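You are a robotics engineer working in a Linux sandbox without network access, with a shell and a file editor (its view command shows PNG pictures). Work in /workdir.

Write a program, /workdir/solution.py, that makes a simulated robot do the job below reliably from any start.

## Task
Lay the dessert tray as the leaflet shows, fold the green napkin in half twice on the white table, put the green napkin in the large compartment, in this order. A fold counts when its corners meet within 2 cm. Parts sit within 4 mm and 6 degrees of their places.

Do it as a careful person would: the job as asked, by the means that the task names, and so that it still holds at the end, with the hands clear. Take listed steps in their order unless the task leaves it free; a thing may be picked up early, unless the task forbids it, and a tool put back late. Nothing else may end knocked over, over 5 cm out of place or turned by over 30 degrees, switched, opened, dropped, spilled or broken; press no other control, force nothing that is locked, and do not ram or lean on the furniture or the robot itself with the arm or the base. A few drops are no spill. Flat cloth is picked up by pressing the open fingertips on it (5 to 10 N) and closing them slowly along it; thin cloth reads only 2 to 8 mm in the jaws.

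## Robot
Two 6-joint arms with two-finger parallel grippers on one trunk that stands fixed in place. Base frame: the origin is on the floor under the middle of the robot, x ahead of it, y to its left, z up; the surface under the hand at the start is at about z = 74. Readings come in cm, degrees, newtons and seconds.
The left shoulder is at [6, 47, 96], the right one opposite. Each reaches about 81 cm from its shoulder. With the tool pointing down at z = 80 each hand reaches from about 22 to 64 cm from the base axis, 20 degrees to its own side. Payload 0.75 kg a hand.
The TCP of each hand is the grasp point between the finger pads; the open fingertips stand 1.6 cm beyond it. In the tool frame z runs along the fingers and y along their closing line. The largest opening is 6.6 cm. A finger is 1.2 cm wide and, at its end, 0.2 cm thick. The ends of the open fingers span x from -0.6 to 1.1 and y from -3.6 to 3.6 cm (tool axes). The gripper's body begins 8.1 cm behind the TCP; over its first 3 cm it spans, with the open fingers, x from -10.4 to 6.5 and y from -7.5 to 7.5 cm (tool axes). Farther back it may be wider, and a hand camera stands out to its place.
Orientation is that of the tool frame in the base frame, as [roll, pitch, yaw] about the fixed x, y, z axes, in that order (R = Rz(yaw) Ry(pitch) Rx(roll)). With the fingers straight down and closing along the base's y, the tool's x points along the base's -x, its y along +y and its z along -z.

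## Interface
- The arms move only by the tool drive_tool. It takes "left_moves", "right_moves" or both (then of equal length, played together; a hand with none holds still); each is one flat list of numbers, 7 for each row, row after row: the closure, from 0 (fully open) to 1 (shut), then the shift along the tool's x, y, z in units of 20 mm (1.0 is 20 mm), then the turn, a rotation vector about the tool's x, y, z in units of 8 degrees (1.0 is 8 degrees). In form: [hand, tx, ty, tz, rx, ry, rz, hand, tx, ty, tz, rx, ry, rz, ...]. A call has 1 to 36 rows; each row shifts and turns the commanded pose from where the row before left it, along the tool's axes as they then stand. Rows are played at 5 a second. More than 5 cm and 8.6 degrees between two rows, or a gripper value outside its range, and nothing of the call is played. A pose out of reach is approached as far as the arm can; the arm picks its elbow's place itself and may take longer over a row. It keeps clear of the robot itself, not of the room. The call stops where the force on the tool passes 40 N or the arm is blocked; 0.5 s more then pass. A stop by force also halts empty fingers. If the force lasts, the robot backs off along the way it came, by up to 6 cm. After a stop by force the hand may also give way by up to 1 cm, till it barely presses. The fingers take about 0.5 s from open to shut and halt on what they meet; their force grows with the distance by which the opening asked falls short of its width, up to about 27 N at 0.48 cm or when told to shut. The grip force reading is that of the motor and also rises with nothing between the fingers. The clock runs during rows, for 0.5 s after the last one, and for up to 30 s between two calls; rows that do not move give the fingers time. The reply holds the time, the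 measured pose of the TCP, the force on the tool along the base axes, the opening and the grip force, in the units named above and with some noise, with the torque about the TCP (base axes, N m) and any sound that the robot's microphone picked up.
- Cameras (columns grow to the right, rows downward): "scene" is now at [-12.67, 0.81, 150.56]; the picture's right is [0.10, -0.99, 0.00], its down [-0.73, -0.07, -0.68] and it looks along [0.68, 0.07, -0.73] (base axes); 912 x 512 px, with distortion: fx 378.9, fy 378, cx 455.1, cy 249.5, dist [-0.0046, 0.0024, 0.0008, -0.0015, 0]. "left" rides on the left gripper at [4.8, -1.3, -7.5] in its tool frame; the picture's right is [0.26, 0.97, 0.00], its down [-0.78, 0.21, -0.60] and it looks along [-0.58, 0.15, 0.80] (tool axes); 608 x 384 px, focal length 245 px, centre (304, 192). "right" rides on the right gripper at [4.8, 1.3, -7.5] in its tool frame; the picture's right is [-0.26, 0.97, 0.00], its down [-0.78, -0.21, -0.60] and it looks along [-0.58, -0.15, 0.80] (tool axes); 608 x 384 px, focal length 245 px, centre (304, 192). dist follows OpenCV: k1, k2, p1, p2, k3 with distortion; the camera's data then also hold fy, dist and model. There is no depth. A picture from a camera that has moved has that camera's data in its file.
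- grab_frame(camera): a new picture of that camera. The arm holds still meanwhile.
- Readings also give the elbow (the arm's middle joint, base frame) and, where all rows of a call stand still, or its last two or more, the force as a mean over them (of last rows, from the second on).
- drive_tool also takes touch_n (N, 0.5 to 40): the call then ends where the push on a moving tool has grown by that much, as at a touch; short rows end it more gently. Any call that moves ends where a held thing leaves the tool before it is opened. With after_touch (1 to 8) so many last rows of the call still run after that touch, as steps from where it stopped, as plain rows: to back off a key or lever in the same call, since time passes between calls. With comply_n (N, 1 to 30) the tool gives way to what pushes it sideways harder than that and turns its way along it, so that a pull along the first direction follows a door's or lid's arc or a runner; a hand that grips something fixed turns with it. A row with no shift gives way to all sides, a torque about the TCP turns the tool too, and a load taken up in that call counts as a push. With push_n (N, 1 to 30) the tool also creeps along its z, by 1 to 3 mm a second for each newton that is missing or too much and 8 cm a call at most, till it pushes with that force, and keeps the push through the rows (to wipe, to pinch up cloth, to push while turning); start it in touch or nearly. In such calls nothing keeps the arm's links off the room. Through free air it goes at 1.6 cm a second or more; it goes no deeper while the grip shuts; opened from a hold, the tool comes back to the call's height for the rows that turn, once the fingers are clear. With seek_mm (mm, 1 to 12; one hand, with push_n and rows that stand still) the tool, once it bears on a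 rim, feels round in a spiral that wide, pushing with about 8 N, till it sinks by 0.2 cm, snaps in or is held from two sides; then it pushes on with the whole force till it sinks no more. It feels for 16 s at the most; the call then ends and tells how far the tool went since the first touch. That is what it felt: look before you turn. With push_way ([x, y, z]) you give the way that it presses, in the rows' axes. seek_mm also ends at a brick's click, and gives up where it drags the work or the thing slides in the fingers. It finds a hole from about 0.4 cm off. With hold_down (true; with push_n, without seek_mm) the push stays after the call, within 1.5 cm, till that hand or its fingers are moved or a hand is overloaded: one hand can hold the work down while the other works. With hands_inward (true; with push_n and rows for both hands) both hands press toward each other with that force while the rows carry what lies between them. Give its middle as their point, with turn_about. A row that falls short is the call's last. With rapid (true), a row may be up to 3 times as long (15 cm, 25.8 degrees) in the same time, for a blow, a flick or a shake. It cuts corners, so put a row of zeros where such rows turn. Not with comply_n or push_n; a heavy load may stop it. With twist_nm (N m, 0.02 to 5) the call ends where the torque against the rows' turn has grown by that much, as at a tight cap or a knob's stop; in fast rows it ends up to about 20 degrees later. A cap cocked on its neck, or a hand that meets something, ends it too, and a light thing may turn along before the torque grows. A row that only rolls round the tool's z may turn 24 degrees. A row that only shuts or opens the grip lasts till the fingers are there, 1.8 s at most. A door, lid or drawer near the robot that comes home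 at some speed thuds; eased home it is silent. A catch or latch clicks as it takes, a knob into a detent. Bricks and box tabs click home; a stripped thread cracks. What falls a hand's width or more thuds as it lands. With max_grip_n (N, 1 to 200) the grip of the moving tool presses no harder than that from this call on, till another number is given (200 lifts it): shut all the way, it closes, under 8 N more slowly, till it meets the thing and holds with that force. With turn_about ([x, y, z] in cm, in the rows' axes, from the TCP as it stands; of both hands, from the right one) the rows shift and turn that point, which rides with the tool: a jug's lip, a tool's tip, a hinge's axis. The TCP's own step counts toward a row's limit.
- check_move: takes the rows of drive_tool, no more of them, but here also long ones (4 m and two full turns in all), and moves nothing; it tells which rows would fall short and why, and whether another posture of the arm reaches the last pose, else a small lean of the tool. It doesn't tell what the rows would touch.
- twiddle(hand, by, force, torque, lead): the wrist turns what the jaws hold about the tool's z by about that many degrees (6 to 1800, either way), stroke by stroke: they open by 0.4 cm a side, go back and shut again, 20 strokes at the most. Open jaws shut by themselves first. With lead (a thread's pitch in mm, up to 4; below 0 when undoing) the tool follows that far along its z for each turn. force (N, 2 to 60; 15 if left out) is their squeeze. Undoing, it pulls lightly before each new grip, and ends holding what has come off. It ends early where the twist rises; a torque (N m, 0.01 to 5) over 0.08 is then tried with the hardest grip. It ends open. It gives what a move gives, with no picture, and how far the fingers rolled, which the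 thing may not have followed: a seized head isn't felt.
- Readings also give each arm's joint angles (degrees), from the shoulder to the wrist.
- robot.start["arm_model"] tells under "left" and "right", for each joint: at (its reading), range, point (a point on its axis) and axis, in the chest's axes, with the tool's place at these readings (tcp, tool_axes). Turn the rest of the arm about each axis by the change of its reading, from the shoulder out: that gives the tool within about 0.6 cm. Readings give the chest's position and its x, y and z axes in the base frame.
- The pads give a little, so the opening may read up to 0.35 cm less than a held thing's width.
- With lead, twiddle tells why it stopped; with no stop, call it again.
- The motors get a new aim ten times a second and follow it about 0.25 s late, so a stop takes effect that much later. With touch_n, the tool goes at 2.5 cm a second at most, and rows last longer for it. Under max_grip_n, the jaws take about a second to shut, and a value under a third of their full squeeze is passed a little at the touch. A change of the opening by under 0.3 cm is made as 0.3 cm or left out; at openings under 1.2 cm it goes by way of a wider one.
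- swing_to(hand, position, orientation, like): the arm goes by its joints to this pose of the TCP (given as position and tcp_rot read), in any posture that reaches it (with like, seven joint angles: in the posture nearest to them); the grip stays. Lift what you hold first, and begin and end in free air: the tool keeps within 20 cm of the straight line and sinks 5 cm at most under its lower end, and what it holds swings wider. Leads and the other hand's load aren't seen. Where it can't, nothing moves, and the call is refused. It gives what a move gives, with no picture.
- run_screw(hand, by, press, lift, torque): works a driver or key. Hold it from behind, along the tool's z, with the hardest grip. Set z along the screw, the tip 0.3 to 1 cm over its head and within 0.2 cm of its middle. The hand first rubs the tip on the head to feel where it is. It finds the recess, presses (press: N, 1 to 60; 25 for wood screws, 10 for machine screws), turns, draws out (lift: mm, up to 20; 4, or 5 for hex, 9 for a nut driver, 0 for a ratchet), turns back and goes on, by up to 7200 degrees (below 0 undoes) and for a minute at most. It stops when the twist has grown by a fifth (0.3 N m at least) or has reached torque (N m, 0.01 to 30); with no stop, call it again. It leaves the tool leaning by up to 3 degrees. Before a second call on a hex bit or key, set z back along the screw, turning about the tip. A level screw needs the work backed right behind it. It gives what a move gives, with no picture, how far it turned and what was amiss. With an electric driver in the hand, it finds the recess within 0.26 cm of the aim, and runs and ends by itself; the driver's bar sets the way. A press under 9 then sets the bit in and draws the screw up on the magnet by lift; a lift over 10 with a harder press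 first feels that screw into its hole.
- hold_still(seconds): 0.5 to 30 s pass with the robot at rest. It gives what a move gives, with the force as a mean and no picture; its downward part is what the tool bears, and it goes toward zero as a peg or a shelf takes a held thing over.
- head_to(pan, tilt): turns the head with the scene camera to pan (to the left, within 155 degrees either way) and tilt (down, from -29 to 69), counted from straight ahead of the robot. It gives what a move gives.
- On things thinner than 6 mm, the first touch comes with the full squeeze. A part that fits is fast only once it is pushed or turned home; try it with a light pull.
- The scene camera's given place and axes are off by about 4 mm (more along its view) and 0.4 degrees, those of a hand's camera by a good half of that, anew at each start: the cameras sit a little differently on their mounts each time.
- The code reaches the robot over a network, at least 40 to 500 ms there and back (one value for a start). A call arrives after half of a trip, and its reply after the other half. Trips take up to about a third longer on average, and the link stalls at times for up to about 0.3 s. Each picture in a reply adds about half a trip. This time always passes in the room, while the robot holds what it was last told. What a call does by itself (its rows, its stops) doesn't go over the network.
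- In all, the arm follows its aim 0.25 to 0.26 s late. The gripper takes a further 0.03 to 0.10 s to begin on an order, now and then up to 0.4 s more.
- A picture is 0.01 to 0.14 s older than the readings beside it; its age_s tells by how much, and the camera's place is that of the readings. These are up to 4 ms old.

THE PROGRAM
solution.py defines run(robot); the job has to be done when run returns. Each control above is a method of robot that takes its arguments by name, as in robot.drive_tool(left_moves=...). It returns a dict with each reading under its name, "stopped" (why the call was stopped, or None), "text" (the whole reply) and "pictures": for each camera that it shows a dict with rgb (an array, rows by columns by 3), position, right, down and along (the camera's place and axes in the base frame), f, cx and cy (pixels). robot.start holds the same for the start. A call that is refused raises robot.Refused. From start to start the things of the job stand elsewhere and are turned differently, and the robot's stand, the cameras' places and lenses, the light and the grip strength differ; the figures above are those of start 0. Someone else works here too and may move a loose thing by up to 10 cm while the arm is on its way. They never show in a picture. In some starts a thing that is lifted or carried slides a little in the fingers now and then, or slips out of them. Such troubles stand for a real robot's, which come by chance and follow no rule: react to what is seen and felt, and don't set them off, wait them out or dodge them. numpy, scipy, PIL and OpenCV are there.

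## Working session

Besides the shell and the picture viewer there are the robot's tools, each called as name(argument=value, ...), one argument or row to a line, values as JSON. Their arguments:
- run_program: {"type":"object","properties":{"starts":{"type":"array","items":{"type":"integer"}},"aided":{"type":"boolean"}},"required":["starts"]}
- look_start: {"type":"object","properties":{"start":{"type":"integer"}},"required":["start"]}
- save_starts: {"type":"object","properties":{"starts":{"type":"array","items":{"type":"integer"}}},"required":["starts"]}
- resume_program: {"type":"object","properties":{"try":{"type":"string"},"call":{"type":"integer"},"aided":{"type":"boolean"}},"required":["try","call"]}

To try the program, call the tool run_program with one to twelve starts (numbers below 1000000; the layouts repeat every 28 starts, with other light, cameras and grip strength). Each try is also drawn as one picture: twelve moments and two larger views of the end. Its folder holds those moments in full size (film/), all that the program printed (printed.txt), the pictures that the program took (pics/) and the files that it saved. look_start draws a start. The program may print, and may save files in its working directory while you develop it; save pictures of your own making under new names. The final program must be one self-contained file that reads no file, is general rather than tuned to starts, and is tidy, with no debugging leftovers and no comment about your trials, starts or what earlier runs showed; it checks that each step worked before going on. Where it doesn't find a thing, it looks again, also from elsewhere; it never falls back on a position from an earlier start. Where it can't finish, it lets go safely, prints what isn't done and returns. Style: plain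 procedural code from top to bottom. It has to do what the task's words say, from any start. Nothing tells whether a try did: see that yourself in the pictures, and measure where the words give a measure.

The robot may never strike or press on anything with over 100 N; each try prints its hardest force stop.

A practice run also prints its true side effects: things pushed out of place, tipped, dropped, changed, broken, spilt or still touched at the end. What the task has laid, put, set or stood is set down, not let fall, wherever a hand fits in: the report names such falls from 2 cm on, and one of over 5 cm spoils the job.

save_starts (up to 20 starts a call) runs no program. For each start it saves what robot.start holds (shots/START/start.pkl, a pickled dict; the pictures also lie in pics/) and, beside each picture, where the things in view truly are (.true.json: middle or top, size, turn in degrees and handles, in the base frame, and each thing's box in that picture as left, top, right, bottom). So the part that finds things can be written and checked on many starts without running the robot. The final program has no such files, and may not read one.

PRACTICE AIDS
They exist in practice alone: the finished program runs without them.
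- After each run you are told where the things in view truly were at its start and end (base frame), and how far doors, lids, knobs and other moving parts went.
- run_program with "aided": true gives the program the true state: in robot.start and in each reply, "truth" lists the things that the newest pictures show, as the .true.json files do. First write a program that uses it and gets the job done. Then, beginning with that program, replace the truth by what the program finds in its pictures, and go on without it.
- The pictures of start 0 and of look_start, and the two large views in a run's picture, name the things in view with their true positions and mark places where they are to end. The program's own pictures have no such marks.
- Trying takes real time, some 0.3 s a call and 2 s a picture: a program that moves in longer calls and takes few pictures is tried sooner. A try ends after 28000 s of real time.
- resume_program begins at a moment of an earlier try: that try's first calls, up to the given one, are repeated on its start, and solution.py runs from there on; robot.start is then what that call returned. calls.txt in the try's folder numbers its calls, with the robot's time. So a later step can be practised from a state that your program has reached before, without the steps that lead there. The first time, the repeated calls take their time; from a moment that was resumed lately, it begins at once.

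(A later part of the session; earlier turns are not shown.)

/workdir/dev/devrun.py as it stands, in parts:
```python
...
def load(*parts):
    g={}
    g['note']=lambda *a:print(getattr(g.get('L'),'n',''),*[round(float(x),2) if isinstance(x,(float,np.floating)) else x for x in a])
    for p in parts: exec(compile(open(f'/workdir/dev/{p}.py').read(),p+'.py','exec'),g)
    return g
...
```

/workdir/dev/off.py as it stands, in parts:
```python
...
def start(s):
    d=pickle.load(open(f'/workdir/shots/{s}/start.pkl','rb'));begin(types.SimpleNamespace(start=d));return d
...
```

View /workdir/dev/a.png

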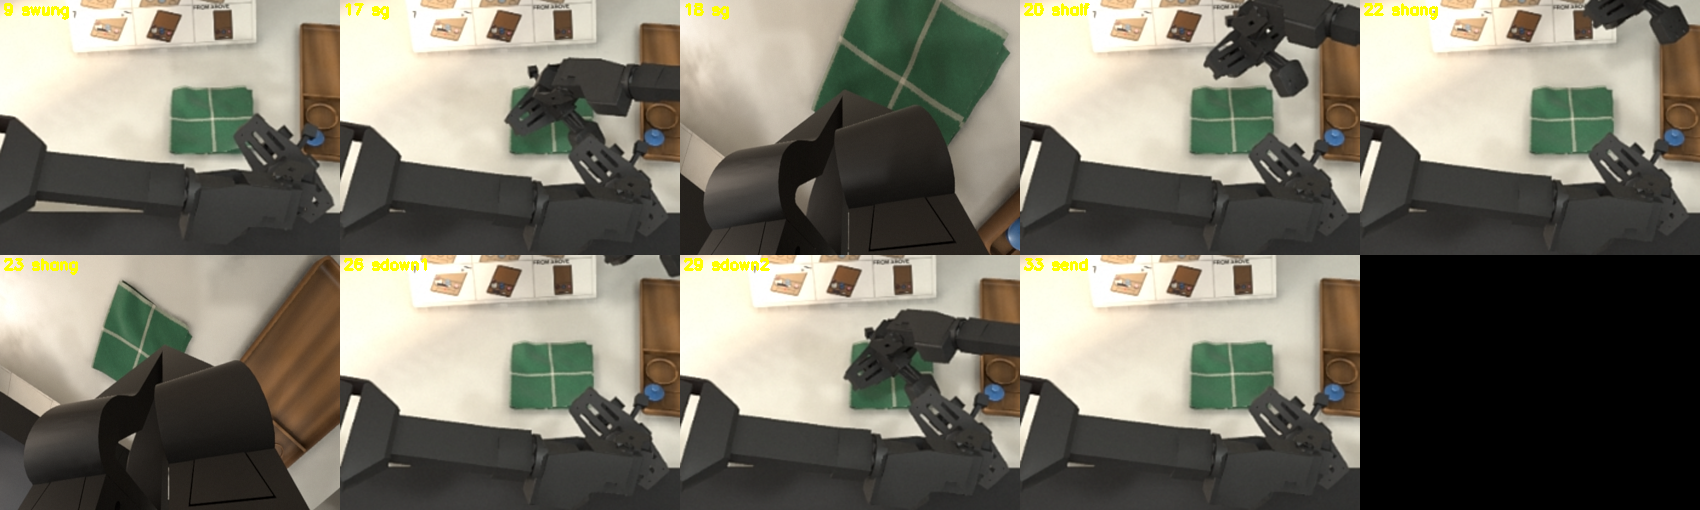

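```bash
cd /workdir/dev; cat p4_lay.py; cat x2.py; python - <<'E'
import pickle
L=pickle.load(open('/workdir/runs/034_start0/log.pkl','rb'))
for e in L:
    if e[0]!='pic' and e[-1] in(6,7,8): print(e[-1],e[3]['left_joint angles'],[l for l in e[3]['text'].split('\n') if 'reach' in l],[k for k in e[3] if 'reach' in k])
s=pickle.load(open('/workdir/shots/0/start.pkl','rb'));m=s['arm_model']['left'];print([j['range'] for j in m['joints']] if 'joints' in m else m)
E
```

```text
# ---------------------------------------------------------------- room for the hands

class Unfinished(Exception):
    """A step of the job that could not be done."""


def disc(radius):
    return cv2.getStructuringElement(cv2.MORPH_ELLIPSE, (2 * int(round(radius / CELL)) + 1,) * 2)


def on_map(layer, points):
    cells = np.clip(np.round((points[..., :2] - MAP_ORIGIN) / CELL), 0, np.array(MAP_XY.shape[:2]) - 1).astype(int)
    return layer[cells[..., 0], cells[..., 1]]


def spine(name, pose):
    """The points round which a part's radius sweeps its footprint."""
    return pose[0] + np.outer(np.arange(-5, 6) if name == SPOON else [0], pose[1][:, 0])


def relief(without=None):
    """A map of how high things stand."""
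    local = in_tray(np.dstack([MAP_XY, MAP_XY[..., 0]]))[..., :2]
    inside = (TRAY_HALF - abs(local)).min(-1)
    top = np.where((inside > 0.9) & (abs(local[..., 1] + 3.8) > 0.4), TRAY_FLOOR, 2.0) * (inside > 0)
    for name, pose in S["parts"].items():
        for point in spine(name, pose) if name != without else []:
            covered = norm(MAP_XY - point[:2]) < PARTS[name]["radius"]
            top[covered] = np.maximum(top[covered], point[2] + PARTS[name]["height"] - TABLE)
            if name == GLASS:
                top[norm(MAP_XY - point[:2]) < 2.55] -= 1.05
    if without != NAPKIN:
        top = np.maximum(top, np.minimum(1.5 * CELL * ndimage.distance_transform_edt(S["napkin"]), 6))
    local = (MAP_XY - S["leaflet"][:2]) @ rot_z(S["leaflet"][2])[:2, :2]
    top = np.maximum(top, np.clip(1.9 * (local[..., 0] + 1.5), 0, 27) * (abs(local[..., 1]) < 22))
    return np.float32(TABLE + np.where(MAP_XY[..., 0] < 19, 10, top))


def hand_points(opening):
    """Points on the fingers, the camera and the gripper's body (tool frame); the fingertips come first."""
    points = []
    for back in (0, 1, 2, 3, 4.5, 6, 8):
        thick, broad = min(0.2 + 0.43 * back, 2.3), min(0.5 + 0.28 * back, 2.4)
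        points += [(0.25 + x, s * (opening / 2 + y), TIP - back)
                   for x in (-broad, 0, broad) for y in (0, thick) for s in (-1, 1)]
    points += [(x, y, -7.2) for x in (3.5, 6.5) for y in (-3, 0, 3)]
    points += [(x, y, -8.1) for x in (-3, 0, 3) for y in np.linspace(-7.5, 7.5, 7)]
    points += [(x, y, z) for x in (-10.4, -7, 4) for y in (-3, 0, 3) for z in (-8.1, -12, -16)]
    return np.array(points)


def within_reach(hand, p, R):
    """The pose, drawn back as far as the arm's length and the leaflet demand."""
    for _ in range(40):
        body = p + hand_points(OPENING) @ R.T
        if inverse(hand, p, R)[2] < 42:
            p = p - 0.5 * unit(at(p - 20 * R[:, 2] - shoulder(hand), 0))
        elif (before_leaflet(body) + 0.5 * np.minimum(body[:, 2] - TABLE, 30)).min() < 2.5:
            p = p - [0.5, 0, 0]
        else:
            break
    return p, R


def travel(goals, over=TABLE + 12, alone=True):
    """Take empty hands to their poses above all that stands on the table; the other hand makes way."""
    park(*[hand for hand in SIDE if alone and hand not in goals])
    routes = {}
    for hand, (p, R) in goals.items():
        p0, R0 = tcp(hand)
        height = over if norm(p - p0) > 2 or norm(turn_of(R0.T @ R)) > 10 else 0
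        routes[hand] = [within_reach(hand, at(q, max(q[2], height)), Q) if height else (q, Q)
                        for q, Q in [(p0, R0)] + way(hand, p, R)] + [(p, R)]
    for _ in range(3):
        if not move(routes, step=3.5, rest=1):
            return
        routes = {hand: way(hand, *routes[hand][-2]) + routes[hand][-1:] for hand in routes}
    raise Unfinished("an arm is blocked")


# ---------------------------------------------------------------- looking round

def napkin_mask(pic):
    mask = ndimage.binary_closing((pic["green"] > 0.1) & (pic["fingers"] == 0), iterations=3)
    labels, count = ndimage.label(mask)
    if count == 0:
        return mask
    return ndimage.binary_fill_holes(labels == 1 + np.bincount(labels.ravel())[1:].argmax())


def overview(pan=0.0):
    """A scene picture with both hands out of the way."""
    park(*SIDE)
    if S.get("pan") != pan:
        S["pan"], S["reply"] = pan, S["robot"].head_to(pan=pan, tilt=50)
    return look("scene")


def move_tray(tray):
    """Note the tray's new place, to which what stands on it has gone along."""
    for name, (p, R) in S["parts"].items():
        if on_tray(p):
            S["parts"][name] = from_tray(in_tray(p), tray), rot_z(tray[2] - S["tray"][2]) @ R
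    S["tray"] = tray


def take_stock(names, pan=0.0):
    """Find the tray, the napkin and these parts anew with the scene camera; returns the parts that were seen."""
    pic = overview(pan)
    tray, leaflet = find_tray(pic), find_leaflet(pic)
    if tray is not None and norm(from_tray(TRAY_POINTS, tray) - from_tray(TRAY_POINTS)).max() > 1:
        move_tray(tray)
    if leaflet is not None:
        S["leaflet"] = leaflet
    S["napkin"] = from_above(pic, napkin_mask(pic), TABLE + 0.5) > 0.5
    found = find_parts(pic, names)
    S["parts"].update(found)
    S["spout seen"] = False
    return found


def viewpoint(hand, target, R, distance):
    """The TCP's place from which the hand's camera sees the target just above the fingertips."""
    return target - R @ (S["mount"][hand][0] + distance * np.array([-0.4, 0.11 * SIDE[hand], 0.91]))


def survey():
    """Find the tray, calibrate the robot on views of it, and find the other things."""
    for pan in (0.0, -15.0, -30.0, 15.0):
        pics = [overview(pan)]
        S["tray"], S["leaflet"] = find_tray(pics[0]), find_leaflet(pics[0])
        if S["tray"] is not None and S["leaflet"] is not None:
            break
    else:
        raise Unfinished("the tray or the leaflet is nowhere to be seen")
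    middle = from_tray([0, -6, 1])
    views, out = [], bearing("right", middle)
    for roll, lean, distance in ((140, 0, 26), (70, 15, 26), (0, 0, 30), (0, 25, 28), (-70, 0, 26), (-140, 20, 26)):
        turns = [tool_axes(out + roll, lean + more, out) for more in (0, 15, 30)]
        views.append(("right", [(viewpoint("right", middle, R, distance), R) for R in turns]))
    for place, lean, roll in (((45, 30, 100), 30, 0), ((36, 3, 92), 0, 0), ((42, -3, 92), 35, 0),
                              ((40, -2, 96), 35, 50), ((32, -8, 96), 35, -50), ((32, -8, 96), 40, -110)):
        toward = heading(middle - place)
        views.append(("left", [(np.array(place, float), tool_axes(toward + roll, lean, toward))]))
    for hand, poses in views:
        for p, R in [pose for pose in poses if ease(hand, *pose) > 2][:1]:
            travel({hand: within_reach(hand, p, R)})
            pics.append(look(hand))
    calibrate(pics)
    S["napkin"] = from_above(pics[0], napkin_mask(pics[0]), TABLE + 0.5) > 0.5


# ---------------------------------------------------------------- choosing grasps

TURNS = np.arange(0, 360, 15)                   # of the hand about the upright, counted from the part's heading
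LEANS = (-40, -30, -20, -10, 0, 10, 20, 30, 40, 45, 50, 55, 60)
ROLLS = (0, -8, 8, -16, 16, -24, 24)            # of the spoon about its handle, to reach farther
MARGINS = ((0.0, 1000), (0.5, 6), (1.0, 2), (2.0, 0.7))     # what it costs to pass a thing closer than that


def rolled(pose, roll):
    """The pose tipped onto the edge of the spoon's handle."""
    edge = np.array([0, -0.5 * np.sign(roll), 0])
    return pose[0] + pose[1] @ (edge - rot_x(roll) @ edge), pose[1] @ rot_x(roll)


def grasp_pose(name, pose, lean, turn):
    R = pose[1] @ tool_axes(turn, lean)
    return pose[0] + pose[1] @ PARTS[name]["hold"] - R @ [0.3, 0, TIP - PARTS[name]["bite"]], R


def jaw_gap(name, in_place):
    """How far the jaws open round the part; among its neighbours on the tray there is less room."""
    return min(PARTS[name]["wide"] + (0.8 if in_place else 1.8), OPENING)


def grasp_costs(name, pose, reliefs, in_place=False):
    """How awkward each grasp of the part is, by hand, lean, turn and roll; 1000 and more cannot be done."""
    points = hand_points(jaw_gap(name, in_place))
    back = TIP - points[:, 2]
    costs = np.full((2, len(LEANS), len(TURNS), len(ROLLS) if name == SPOON else 1), 1000.0)
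    for i, j, r in np.ndindex(costs.shape[1:]):
        lean, turn = LEANS[i], TURNS[j]
        if name == SPOON and turn % 180:
            continue
        p, R = grasp_pose(name, rolled(pose, ROLLS[r]), lean, turn)
        body = p + points @ R.T
        cost = (lean / 25) ** 2 + 0.5 * (lean < 0) + (ROLLS[r] / 6) ** 2
        cost += in_place * (lean / (17 if lean > 0 and name not in (MACARON, SPOON) else 23)) ** 4
        cost += sum(price for (margin, price), top in zip(MARGINS, reliefs)
                    if (body[:, 2] + 0.3 - (margin + 0.6) * np.minimum(back / 8, 1) < on_map(top, body)).any())
        if name == JUG and abs(lean) < 40:
            cost += np.interp(abs(wrap(turn)), (0, 30, 45, 60, 120, 135, 180), (0, 0.2, 1, 1000, 1000, 4, 3))
        for k, hand in enumerate(SIDE):
            spare = ease(hand, p, R) if norm(p - shoulder(hand)) < 82 else -1
            if spare > 0:
                costs[k, i, j, r] = cost + 4 * np.exp(-spare / 10)
    return costs


def free_spots(name):
    """Places on the table with room for the part, and a map of how much room there is."""
    room = CELL * ndimage.distance_transform_edt((relief(without=name) == TABLE) & (MAP_XY[..., 0] > S["edge"] + 1))
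    spots = [at(spot, TABLE) for spot in MAP_XY[48:150:16, 200:380:16].reshape(-1, 2)
             if on_map(room, spot) > (7 if name == SPOON else PARTS[name]["radius"] + 2)]
    return sorted(spots, key=lambda spot: norm(spot[:2] - [32, -4])), room


def plan_move(name, target):
    """The hand, the grasp and where to set the part down: at the target, or where it can be taken better."""
    top, pose = relief(without=name), S["parts"][name]
    reliefs = [cv2.dilate(top, disc(margin)) for margin, _ in MARGINS]
    in_place = norm(pose[0] - target[0]) < 1.5

    def pair(take, put, goal):
        """The cheapest way from one of the grasps take to one of the grasps put, with the same hand and lean."""
        costs = take.min(3)[..., None] + put.min(3)[..., None, :]
        if name in (JUG, SPOON):
            costs = costs + 1000 * (1 - np.eye(len(TURNS)))
        k, i, j, end = np.unravel_index(costs.argmin(), costs.shape)
        goal = rolled((goal[0], goal[1] @ rot_z(TURNS[end] - TURNS[j])), ROLLS[put[k, i, end].argmin()])
        return costs.min(), list(SIDE)[k], (LEANS[i], TURNS[j], ROLLS[take[k, i, j].argmin()]), goal

    take, put = grasp_costs(name, pose, reliefs, in_place), grasp_costs(name, target, reliefs, True)
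    best = pair(take, put, target)
    spots, room = free_spots(name)
    for spot in [spot for spot in spots if norm(spot - pose[0]) > 2][:12] if best[0] > 5 else []:
        there = grasp_costs(name, standing(spot - at(PARTS[name]["hold"], 0)), reliefs)
        for shift, yaw in enumerate(TURNS if name in (JUG, SPOON) else [0]):
            stop, costs = standing(spot - at(rot_z(yaw) @ PARTS[name]["hold"], 0), yaw), np.roll(there, -shift, 2)
            (first, *plan), second = pair(take, costs, stop), pair(costs, put, target)[0]
            if first + second + 5 < best[0] and on_map(room, spine(name, stop)).min() > 2.5:
                best = (first + second + 5, *plan)
    note("cost", best[0])
    if best[0] >= 1000:
        raise Unfinished(f"no hand can bring the {name} to its place")
    return best[1:]


# ---------------------------------------------------------------- laying the tray

# Where the part is aimed (tool frame), try after try, till it sinks into its ring.
NUDGES = [(0, 0), (0.12, 0), (-0.12, 0), (0, 0.12), (0, -0.12)]


def look_by_tray(hand):
    """A hand's picture whose viewpoint is taken from the tray in it; None if the tray is not where it was."""
    pic = look(hand)
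    hidden = pic["fingers"].copy()
    for name, pose in S["parts"].items():
        wall = turned((PARTS[name]["radius"] + 0.1, 0), (PARTS[name]["radius"] + 0.1, PARTS[name]["height"]))
        pixels = project(pic, (spine(name, pose)[:, None] + wall @ pose[1].T).reshape(-1, 3))
        pixels = pixels[pixels[:, 0] > -1e4]
        if len(pixels):
            cv2.fillConvexPoly(hidden, cv2.convexHull(np.int32(pixels)), 1.0)
    tray, (place, axes), matches = fit_tray({**pic, "fingers": hidden}, S["tray"], (10, 6, 4, 3), (0.1, 0.25))
    expected = np.sum(sample(hidden, project(pic, from_tray(TRAY_POINTS[TRAY_KINDS > 0])), 1) == 0)
    place = (place - at(tray, TABLE)) @ rot_z(tray[2])
    note("matches", len(matches[0]), int(expected), from_tray(place) - pic["eye"][0])
    if len(matches[0]) < max(10, 0.4 * expected):
        return None
    if norm(from_tray(place) - pic["eye"][0]) > 0.35:
        move_tray(tray)
    pic["eye"] = from_tray(place), rot_z(S["tray"][2] - tray[2]) @ axes
    return pic


def tool_in(pic):
    """The tool's pose according to the picture's viewpoint."""
    offset, turn = mount(pic["camera"], S["error"][pic["camera"]])
    R = pic["eye"][1] @ turn.T
    return pic["eye"][0] - R @ offset, R


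def turn_by_spout(pic, pose):
    """The jug's pose with the heading that the picture shows, if it shows it."""
    turned_pose = find_spout(pic, pose)
    if turned_pose is None:
        return pose
    S["spout seen"] = True
    return fit_part([pic], JUG, turned_pose, [0.2, 0.2, 0, 0, 0, 10], (0.3, 0.15))[0]


def locate(pic, name):
    """Measure a standing part in a hand's picture, searching for it if it has gone; tells whether it is seen."""
    p, R = S["parts"][name]
    pose, fit = max((fit_part([pic], name, (at(p, level(name, p)), R), on_table(name), (1.0, 0.5, 0.3, 0.15)[first:])
                     for first in (0, 1, 2)), key=lambda result: result[1])
    if fit < 0.5:
        for found in find_parts(pic, [name]).values():
            found, better = fit_part([pic], name, found, on_table(name))
            if better > max(fit + 0.1, 0.5):
                pose, fit, S["spout seen"] = found, better, False
    note("locate", name, pose[0] - S["parts"][name][0], fit)
    if fit >= 0.35:
        S["parts"][name] = turn_by_spout(pic, pose) if name == JUG else pose
    return fit >= 0.35


def grip(hand, squeeze):
    set_jaws([hand], 0, max_grip_n=squeeze)
    drive({hand: [[1, 0, 0, 0, 0, 0, 0]] * 2})


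def withdraw(hand, distance=8.0):
    p, R = tcp(hand)
    move({hand: [(p + 1.2 * UP - 0.6 * R[:, 2], R), within_reach(hand, p + UP - distance * R[:, 2], R)]},
         step=1.5, rest=1)


def pick(name, hand, lean, turn, roll):
    """Take the part with this grasp; tells whether it is held."""
    part, planned = PARTS[name], S["parts"][name]
    p, R = grasp_pose(name, rolled(planned, roll), lean, turn)
    travel({hand: within_reach(hand, p - 9 * R[:, 2], R)})
    set_jaws([hand], jaw_gap(name, on_tray(p)))
    for back in (part["height"] - part["hold"][2] + part["bite"] + 1.2, 0.8, None):
        if not locate(look(hand), name):
            S["lost"] = True
        now = S["parts"][name]
        if S.get("lost") or norm(now[0] - planned[0]) > 1.2 or norm(turn_of(now[1].T @ planned[1])) > 12:
            withdraw(hand, 9 - (p - tcp(hand)[0]) @ R[:, 2])
            return False
        p, R = grasp_pose(name, rolled(now, roll), lean, turn)
        if back:
            move({hand: [(p - back * R[:, 2], R)]}, step=1.0, rest=1)
        settle(hand, p - (back if back and back > 1 else 0) * R[:, 2], within=0.12)
    note("grasp off", (tcp(hand)[0] - p) @ R)
    grip(hand, part["squeeze"])
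    note("width", width(hand))
    if abs(width(hand) - part["wide"] + 0.15) > 0.55:
        set_jaws([hand], jaw_gap(name, on_tray(p)))
        withdraw(hand)
        return False
    (p, R), now = tcp(hand), rolled(now, roll)
    held = R.T @ (now[0] - p), tool_axes(turn, lean).T if name == SPOON else R.T @ now[1]
    S["held"] = held[0] - [0, (held[0] + held[1] @ part["hold"])[1], 0], held[1]
    return True


def holds(hand, name):
    return width(hand) > 0.55 * PARTS[name]["wide"]


def watch_held(hand, name, by_tray):
    """Measure how the part sits in the fingers; returns the tool's pose as the picture gives it, or None."""
    p, R = tcp(hand)
    S["parts"][name] = p + R @ S["held"][0], R @ S["held"][1]
    pic = look_by_tray(hand) if by_tray else look(hand)
    if pic is None:
        return None
    p, R = tool_in(pic)
    if name == LID:                             # it has the jug's colour
        pic["fingers"] = np.maximum(pic["fingers"], cv2.dilate(silhouette(pic, JUG, S["parts"][JUG]), np.ones((5, 5))))
    pose, fit = fit_part([pic], name, (p + R @ S["held"][0], R @ S["held"][1]),
                         [0.3, 0.2, 0.1, 0, 1.0, 0], (0.8, 0.4, 0.2, 0.12), R)
    if name == JUG:
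        pose = turn_by_spout(pic, pose)
    note("held", R.T @ (pose[0] - p) - S["held"][0], turn_of(R.T @ pose[1] @ S["held"][1].T), fit)
    if fit > 0.3:
        S["held"] = R.T @ (pose[0] - p), R.T @ pose[1]
    return p, R


def carrying_pose(goal, above):
    """The tool's pose that holds the part so far above the goal."""
    R = goal[1] @ S["held"][1].T
    return goal[0] + above * UP - R @ S["held"][0], R


def carry(hand, name, goal):
    """Bring the held part over its goal, no higher than what stands in the way demands."""
    top, (p0, R0) = cv2.dilate(relief(without=name), disc(1.5)), tcp(hand)
    foot = spine(name, S["held"])[:, None] + turned((0, 0), (PARTS[name]["radius"], 0))[::3] @ S["held"][1].T
    points = np.vstack([hand_points(width(hand)), foot.reshape(-1, 3)])
    p1, R1 = carrying_pose(goal, 2.2)
    routes = []
    for detour in (0, -5, 5, -10, 10):
        aside = detour * unit(np.cross(p1 - p0, UP))
        route = [(p + aside * np.sin(np.pi * k / 24), R) for k, (p, R) in enumerate([(p0, R0)] + way(hand, p1, R1, 24))]
        heights = np.array([(on_map(top, p + points @ R.T) - points @ R[2]).max() + 1.6 for p, R in route])
        heights[[0, -1]] = np.maximum(heights[[0, -1]], [p0[2] + 1.6, p1[2]])
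        heights = np.minimum(ndimage.maximum_filter1d(heights, 7), TABLE + 18)
        route = [(at(p, z), R) for (p, R), z in zip(route, heights)]
        if detour == 0 or min(ease(hand, *pose) for pose in route) > 0:
            routes.append((heights.mean() + 0.1 * abs(detour), [within_reach(hand, *pose) for pose in route[::2]]))
    route = min(routes, key=lambda route: route[0])[1]
    for leg in (route[:1], route[1:7], route[7:], [(p1, R1)]):
        if holds(hand, name):
            move({hand: leg}, step=2.0 if len(leg) > 1 else 1.0, rest=1)


def lower(hand, name, goal, nudge):
    """Let the held part down on the goal, steered by the hand's camera; tells whether it got all the way down."""
    for above in (1.5, 0.8, -0.05):
        seen = holds(hand, name) and watch_held(hand, name, on_tray(goal[0]))
        if not seen and (above > 1 or not holds(hand, name)):
            S["lost"] = True
            return False
        p0, R0 = tcp(hand)
        p, R = seen or (p0, R0)
        aim = p0 + R0 @ R.T @ (goal[0] - p) + R0 @ at(nudge, 0), R0 @ R.T @ goal[1]
        note("put", p + R @ S["held"][0] - goal[0], turn_of(R @ S["held"][1] @ goal[1].T))
        if above > 1:
            follow({hand: [carrying_pose(aim, above)]}, rest=1, spread=4)
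        elif above > 0:
            settle(hand, aim[0] + above * UP, -UP, S["held"][0], within=0.07, press=1.4)
        else:
            short = settle(hand, aim[0] + above * UP, -UP, S["held"][0], within=0.12)
    note("down", short)
    return short < 0.3


def put(name, hand, goal):
    """Set the held part down at the goal or, if it will not sink in there, on the table; tells which."""
    carry(hand, name, goal)
    for nudge in NUDGES:
        there = lower(hand, name, goal, nudge) or not on_tray(goal[0])
        if there or S.get("lost"):
            break
        move({hand: [(tcp(hand)[0] + 2.2 * UP, tcp(hand)[1])]}, step=1.0, rest=1)
    if not there and holds(hand, name):
        spots = [standing(spot, heading(goal[1][:, 0]) + bearing(hand, spot) - bearing(hand, goal[0]))
                 for spot in free_spots(name)[0][:12]]
        goal = max(spots, key=lambda spot: ease(hand, *carrying_pose(spot, 0)))
        note("ASIDE")
        carry(hand, name, goal)
        lower(hand, name, goal, NUDGES[0])
    if not holds(hand, name):
        note("DROPPED")
        S["lost"] = True
    S["parts"][name], S["held"] = standing(goal[0], heading(goal[1][:, 0])), None
    set_jaws([hand], jaw_gap(name, on_tray(goal[0])))
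    withdraw(hand)
    return there and not S.get("lost")


def place_of(name):
    """The pose that the leaflet gives the part, on the tray or on the part under it."""
    part = PARTS[name]
    foot = from_tray(part["place"]) if part["on"] == TRAY else S["parts"][part["on"]][0]
    if name == CHERRY:                          # the glass has some play in its ring
        foot = (foot + from_tray(PARTS[GLASS]["place"])) / 2
    return standing(at(foot, level(name, foot)), S["tray"][2])


def side_view(hands, name, away_from):
    """A hand and its pose from which its camera sees the part aslant, unhidden and from another side."""
    target, top = S["parts"][name][0] + PARTS[name]["height"] * UP, cv2.dilate(relief(without=name), disc(1.5))
    views = []
    for hand, yaw, lean in itertools.product(hands, TURNS, (0, 15, 30)):
        R, ray = tool_axes(yaw, lean), tool_axes(yaw, 42)[:, 2]
        p = target - 21 * ray - R @ (S["mount"][hand][0] * [1, 0, 1])
        p[2] = max(p[2], TABLE + 11)
        sight, body = np.linspace(target - 7 * ray, target - 20 * ray, 14), p + hand_points(OPENING) @ R.T
        if ease(hand, p, R) > 0 and (body[:, 2] > on_map(top, body)).all():
            hidden = (sight[:, 2] - 2 < on_map(top, sight)).any()
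            cost = 100 * hidden + abs(abs(wrap(yaw - away_from)) - 90) + 200 / (ease(hand, p, R) + 5)
            views.append((cost, hand, (p, R)))
    return min(views, key=lambda view: view[0])[1:] if views else (hands[0], tcp(hands[0]))


def sits_right(name, hand):
    """Look from two sides whether the part that the hand has just left sits level in its place."""
    set_jaws([hand], OPENING)
    first = look_by_tray(hand)
    if first is None or not locate(first, name):
        S["lost"] = True
        return False
    travel({hand: side_view([hand], name, heading(-tcp(hand)[1][:, 0]))[1]})
    pics = [pic for pic in (first, look_by_tray(hand)) if pic]
    (p, R), fit = fit_part(pics, name, S["parts"][name], [0.5, 0.5, 0.4, 0 if name == SPOON else 8, 8, 5 * (name in (JUG, SPOON))],
                           (0.6, 0.3, 0.2, 0.15), S["parts"][name][1])
    foot, axes = place_of(name)
    top = np.multiply(PARTS[name]["hold"], UP)
    off, tilt = p + R @ top - top - foot, np.degrees(np.arccos(min(R[2, 2], 1)))
    yaw = heading(R[:, 0])
    S["parts"][name] = standing(foot + at(off, 0), yaw)
    note("sits", name, off, "tilt", tilt, "yaw", wrap(yaw - S["tray"][2]), "fit", fit, len(pics))
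    return (norm(off[:2]) < (0.22 if name == CHERRY else 0.28)
            and (name in (CHERRY, SPOON) or off[2] < 0.35 and tilt < 6.5)
            and (name not in (JUG, SPOON) or abs(wrap(yaw - S["tray"][2])) < 3.5))


def lay(name, waiting):
    """Bring one part to its place, by way of a free spot on the table if one grasp cannot do it."""
    allowance, S["spout seen"] = np.zeros(3), False
    for attempt in range(12):
        if S.pop("lost", False) or name not in S["parts"]:
            take_stock(waiting)
        if name not in S["parts"]:
            continue
        if name == JUG and not S["spout seen"]:
            hand, pose = side_view(list(SIDE), JUG, 90 + 50 * attempt)
            set_jaws([hand], OPENING)
            travel({hand: pose})
            S["lost"] = not locate(look(hand), JUG)
            continue
        foot, axes = place_of(name)
        hand, grasp, goal = plan_move(name, (foot + allowance, axes))
        note("PLAN", name, hand, np.array(grasp), goal[0])
        if pick(name, hand, *grasp) and put(name, hand, goal) and on_tray(goal[0]):
            if sits_right(name, hand):
                return
            if name in (CHERRY, MACARON, SPOON):    # nothing centres these, so aim off against the error seen
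                allowance = np.clip(allowance + 0.6 * (place_of(name)[0] - S["parts"][name][0]), -0.3, 0.3)
    raise Unfinished(f"the {name} is not in its place")


def tray_handle():
    """The middle of the rim that faces the right shoulder, and the way out over it (tray frame)."""
    out = max(np.array([(1, 0, 0), (-1, 0, 0), (0, 1, 0), (0, -1, 0)]), key=lambda out: out @ in_tray(shoulder("right")))
    return out * at(TRAY_HALF - 0.4, 0) + 0.9 * UP, out


def tray_shortfall():
    """How far the tray has to come, and can come, for an upright hand to reach all its places."""
    out, others = tray_handle()[1], np.vstack([spine(name, pose) for name, pose in S["parts"].items()] + [UP])
    places = np.array([np.add(part["place"], part["hold"]) for part in PARTS.values() if part["on"] == TRAY])
    for pull in range(13):
        farthest = norm((from_tray(places + pull * out) - shoulder("right"))[:, :2]).max()
        ahead = abs(in_tray(others) - (pull + 3) * out)[:, :2] < TRAY_HALF + 1.5
        if farthest < (57 if pull else 61) or ahead.all(1).any():
            break
    return pull


def slide_tray(distance):
    """Take the tray by its near rim and slide it along the table, toward the robot or back."""
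    handle, out = tray_handle()
    for _ in range(4):
        p, yaw = from_tray(handle) + TIP * UP, S["tray"][2] + heading(out)
        R = max(tool_axes(yaw + 90), tool_axes(yaw - 90), key=lambda R: ease("right", p, R))
        travel({"right": (p + 6 * UP, R)})
        set_jaws(["right"], 3.5)
        if look_by_tray("right") is None or norm(from_tray(handle) + TIP * UP - p) > 0.8:
            take_stock([])
            continue
        move({"right": [(p + 0.8 * UP, R)]}, step=1.0, rest=1)
        settle("right", p, within=0.2)
        grip("right", 25)
        if width("right") > 0.2:
            move({"right": [(tcp("right")[0] + distance * rot_z(yaw)[:, 0] + 0.2 * UP, R)]}, step=0.5, rest=1)
        set_jaws(["right"], 3.5)
        withdraw("right")
        return take_stock([])
def main(robot):
    begin(robot);survey()
    note(S['tray'],S['edge'],S['leaflet'],S['error'])
    names=list(PARTS)
    pull=tray_shortfall();note('pull',pull)
    if pull: slide_tray(pull)
    for k,n in enumerate(names):
        try: lay(n,names[k:])
        except Unfinished as e: print('UNFINISHED',e);break
    if pull and L.truth[TRAY]['yaw']<78: slide_tray(-pull)
    take_stock([])
    T=L.truth;t=T[TRAY]
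    for n in names:
        m=PARTS[n]['on'] if PARTS[n]['on']!=TRAY else n;e=(np.array(T[n]['centre'])-t['centre'])[:2]@rot_z(t['yaw'])[:2,:2]-PARTS[m]['place'][:2]
        print('RESULT',n[-3:],'%.0f,%.0f'%tuple(e*10),*(['y%d'%wrap(T[n]['yaw']-t['yaw'])] if n in(JUG,SPOON) else []),*(['TILT',T[n]['tilt']] if T[n]['tilt'] else []))
6 [74.7, 31.5, 0.0, 86.8, -46.6, 50.9, -168.9] [] []
7 [74.6, 26.8, 0.0, 84.1, -42.9, 55.5, -175.0] ['left hand out of reach, approached as far as the arm can: row 2 (row 2: joint 6 at its end (1 is at the shoulder); short by 1.0 cm and 0.0 degrees)'] ['left hand out of reach, approached as far as the arm can']
8 [86.4, 39.7, 0.0, 68.3, -50.7, 66.4, -124.1] [] []
{'at': [50.82, 11.27, 0.0, 83.74, 0.07, 85.65, 50.75], 'range': [[-175.0, 175.0], [-104.0, 70.0], [0.0, 0.0], [2.0, 178.0], [-175.0, 175.0], [-105.0, 126.0], [-175.0, 175.0]], 'point': [[6.0, 47.0, -4.8], [6.0, 47.0, 0.0], [6.0, 47.0, 0.0], [13.4, 37.93, 28.26], [25.98, 22.48, 26.51], [32.28, 14.76, 25.64], [32.19, 14.85, 15.16]], 'axis': [[0.0, 0.0, -1.0], [0.7752, 0.6318, 0.0], [0.0, 0.0, 0.0], [0.7752, 0.6318, 0.0], [-0.6294, 0.7722, 0.0874], [0.7751, 0.6319, -0.0011], [0.0082, -0.0082, 0.9999]], 'slides': [False, False, False, False, False, False, False], 'tcp': [32.12, 14.92, 5.66], 'tool_axes': [[-1.0, 0.0002, 0.0074], [0.0003, 1.0, 0.0082], [-0.0074, 0.0082, -0.9999]]}
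```

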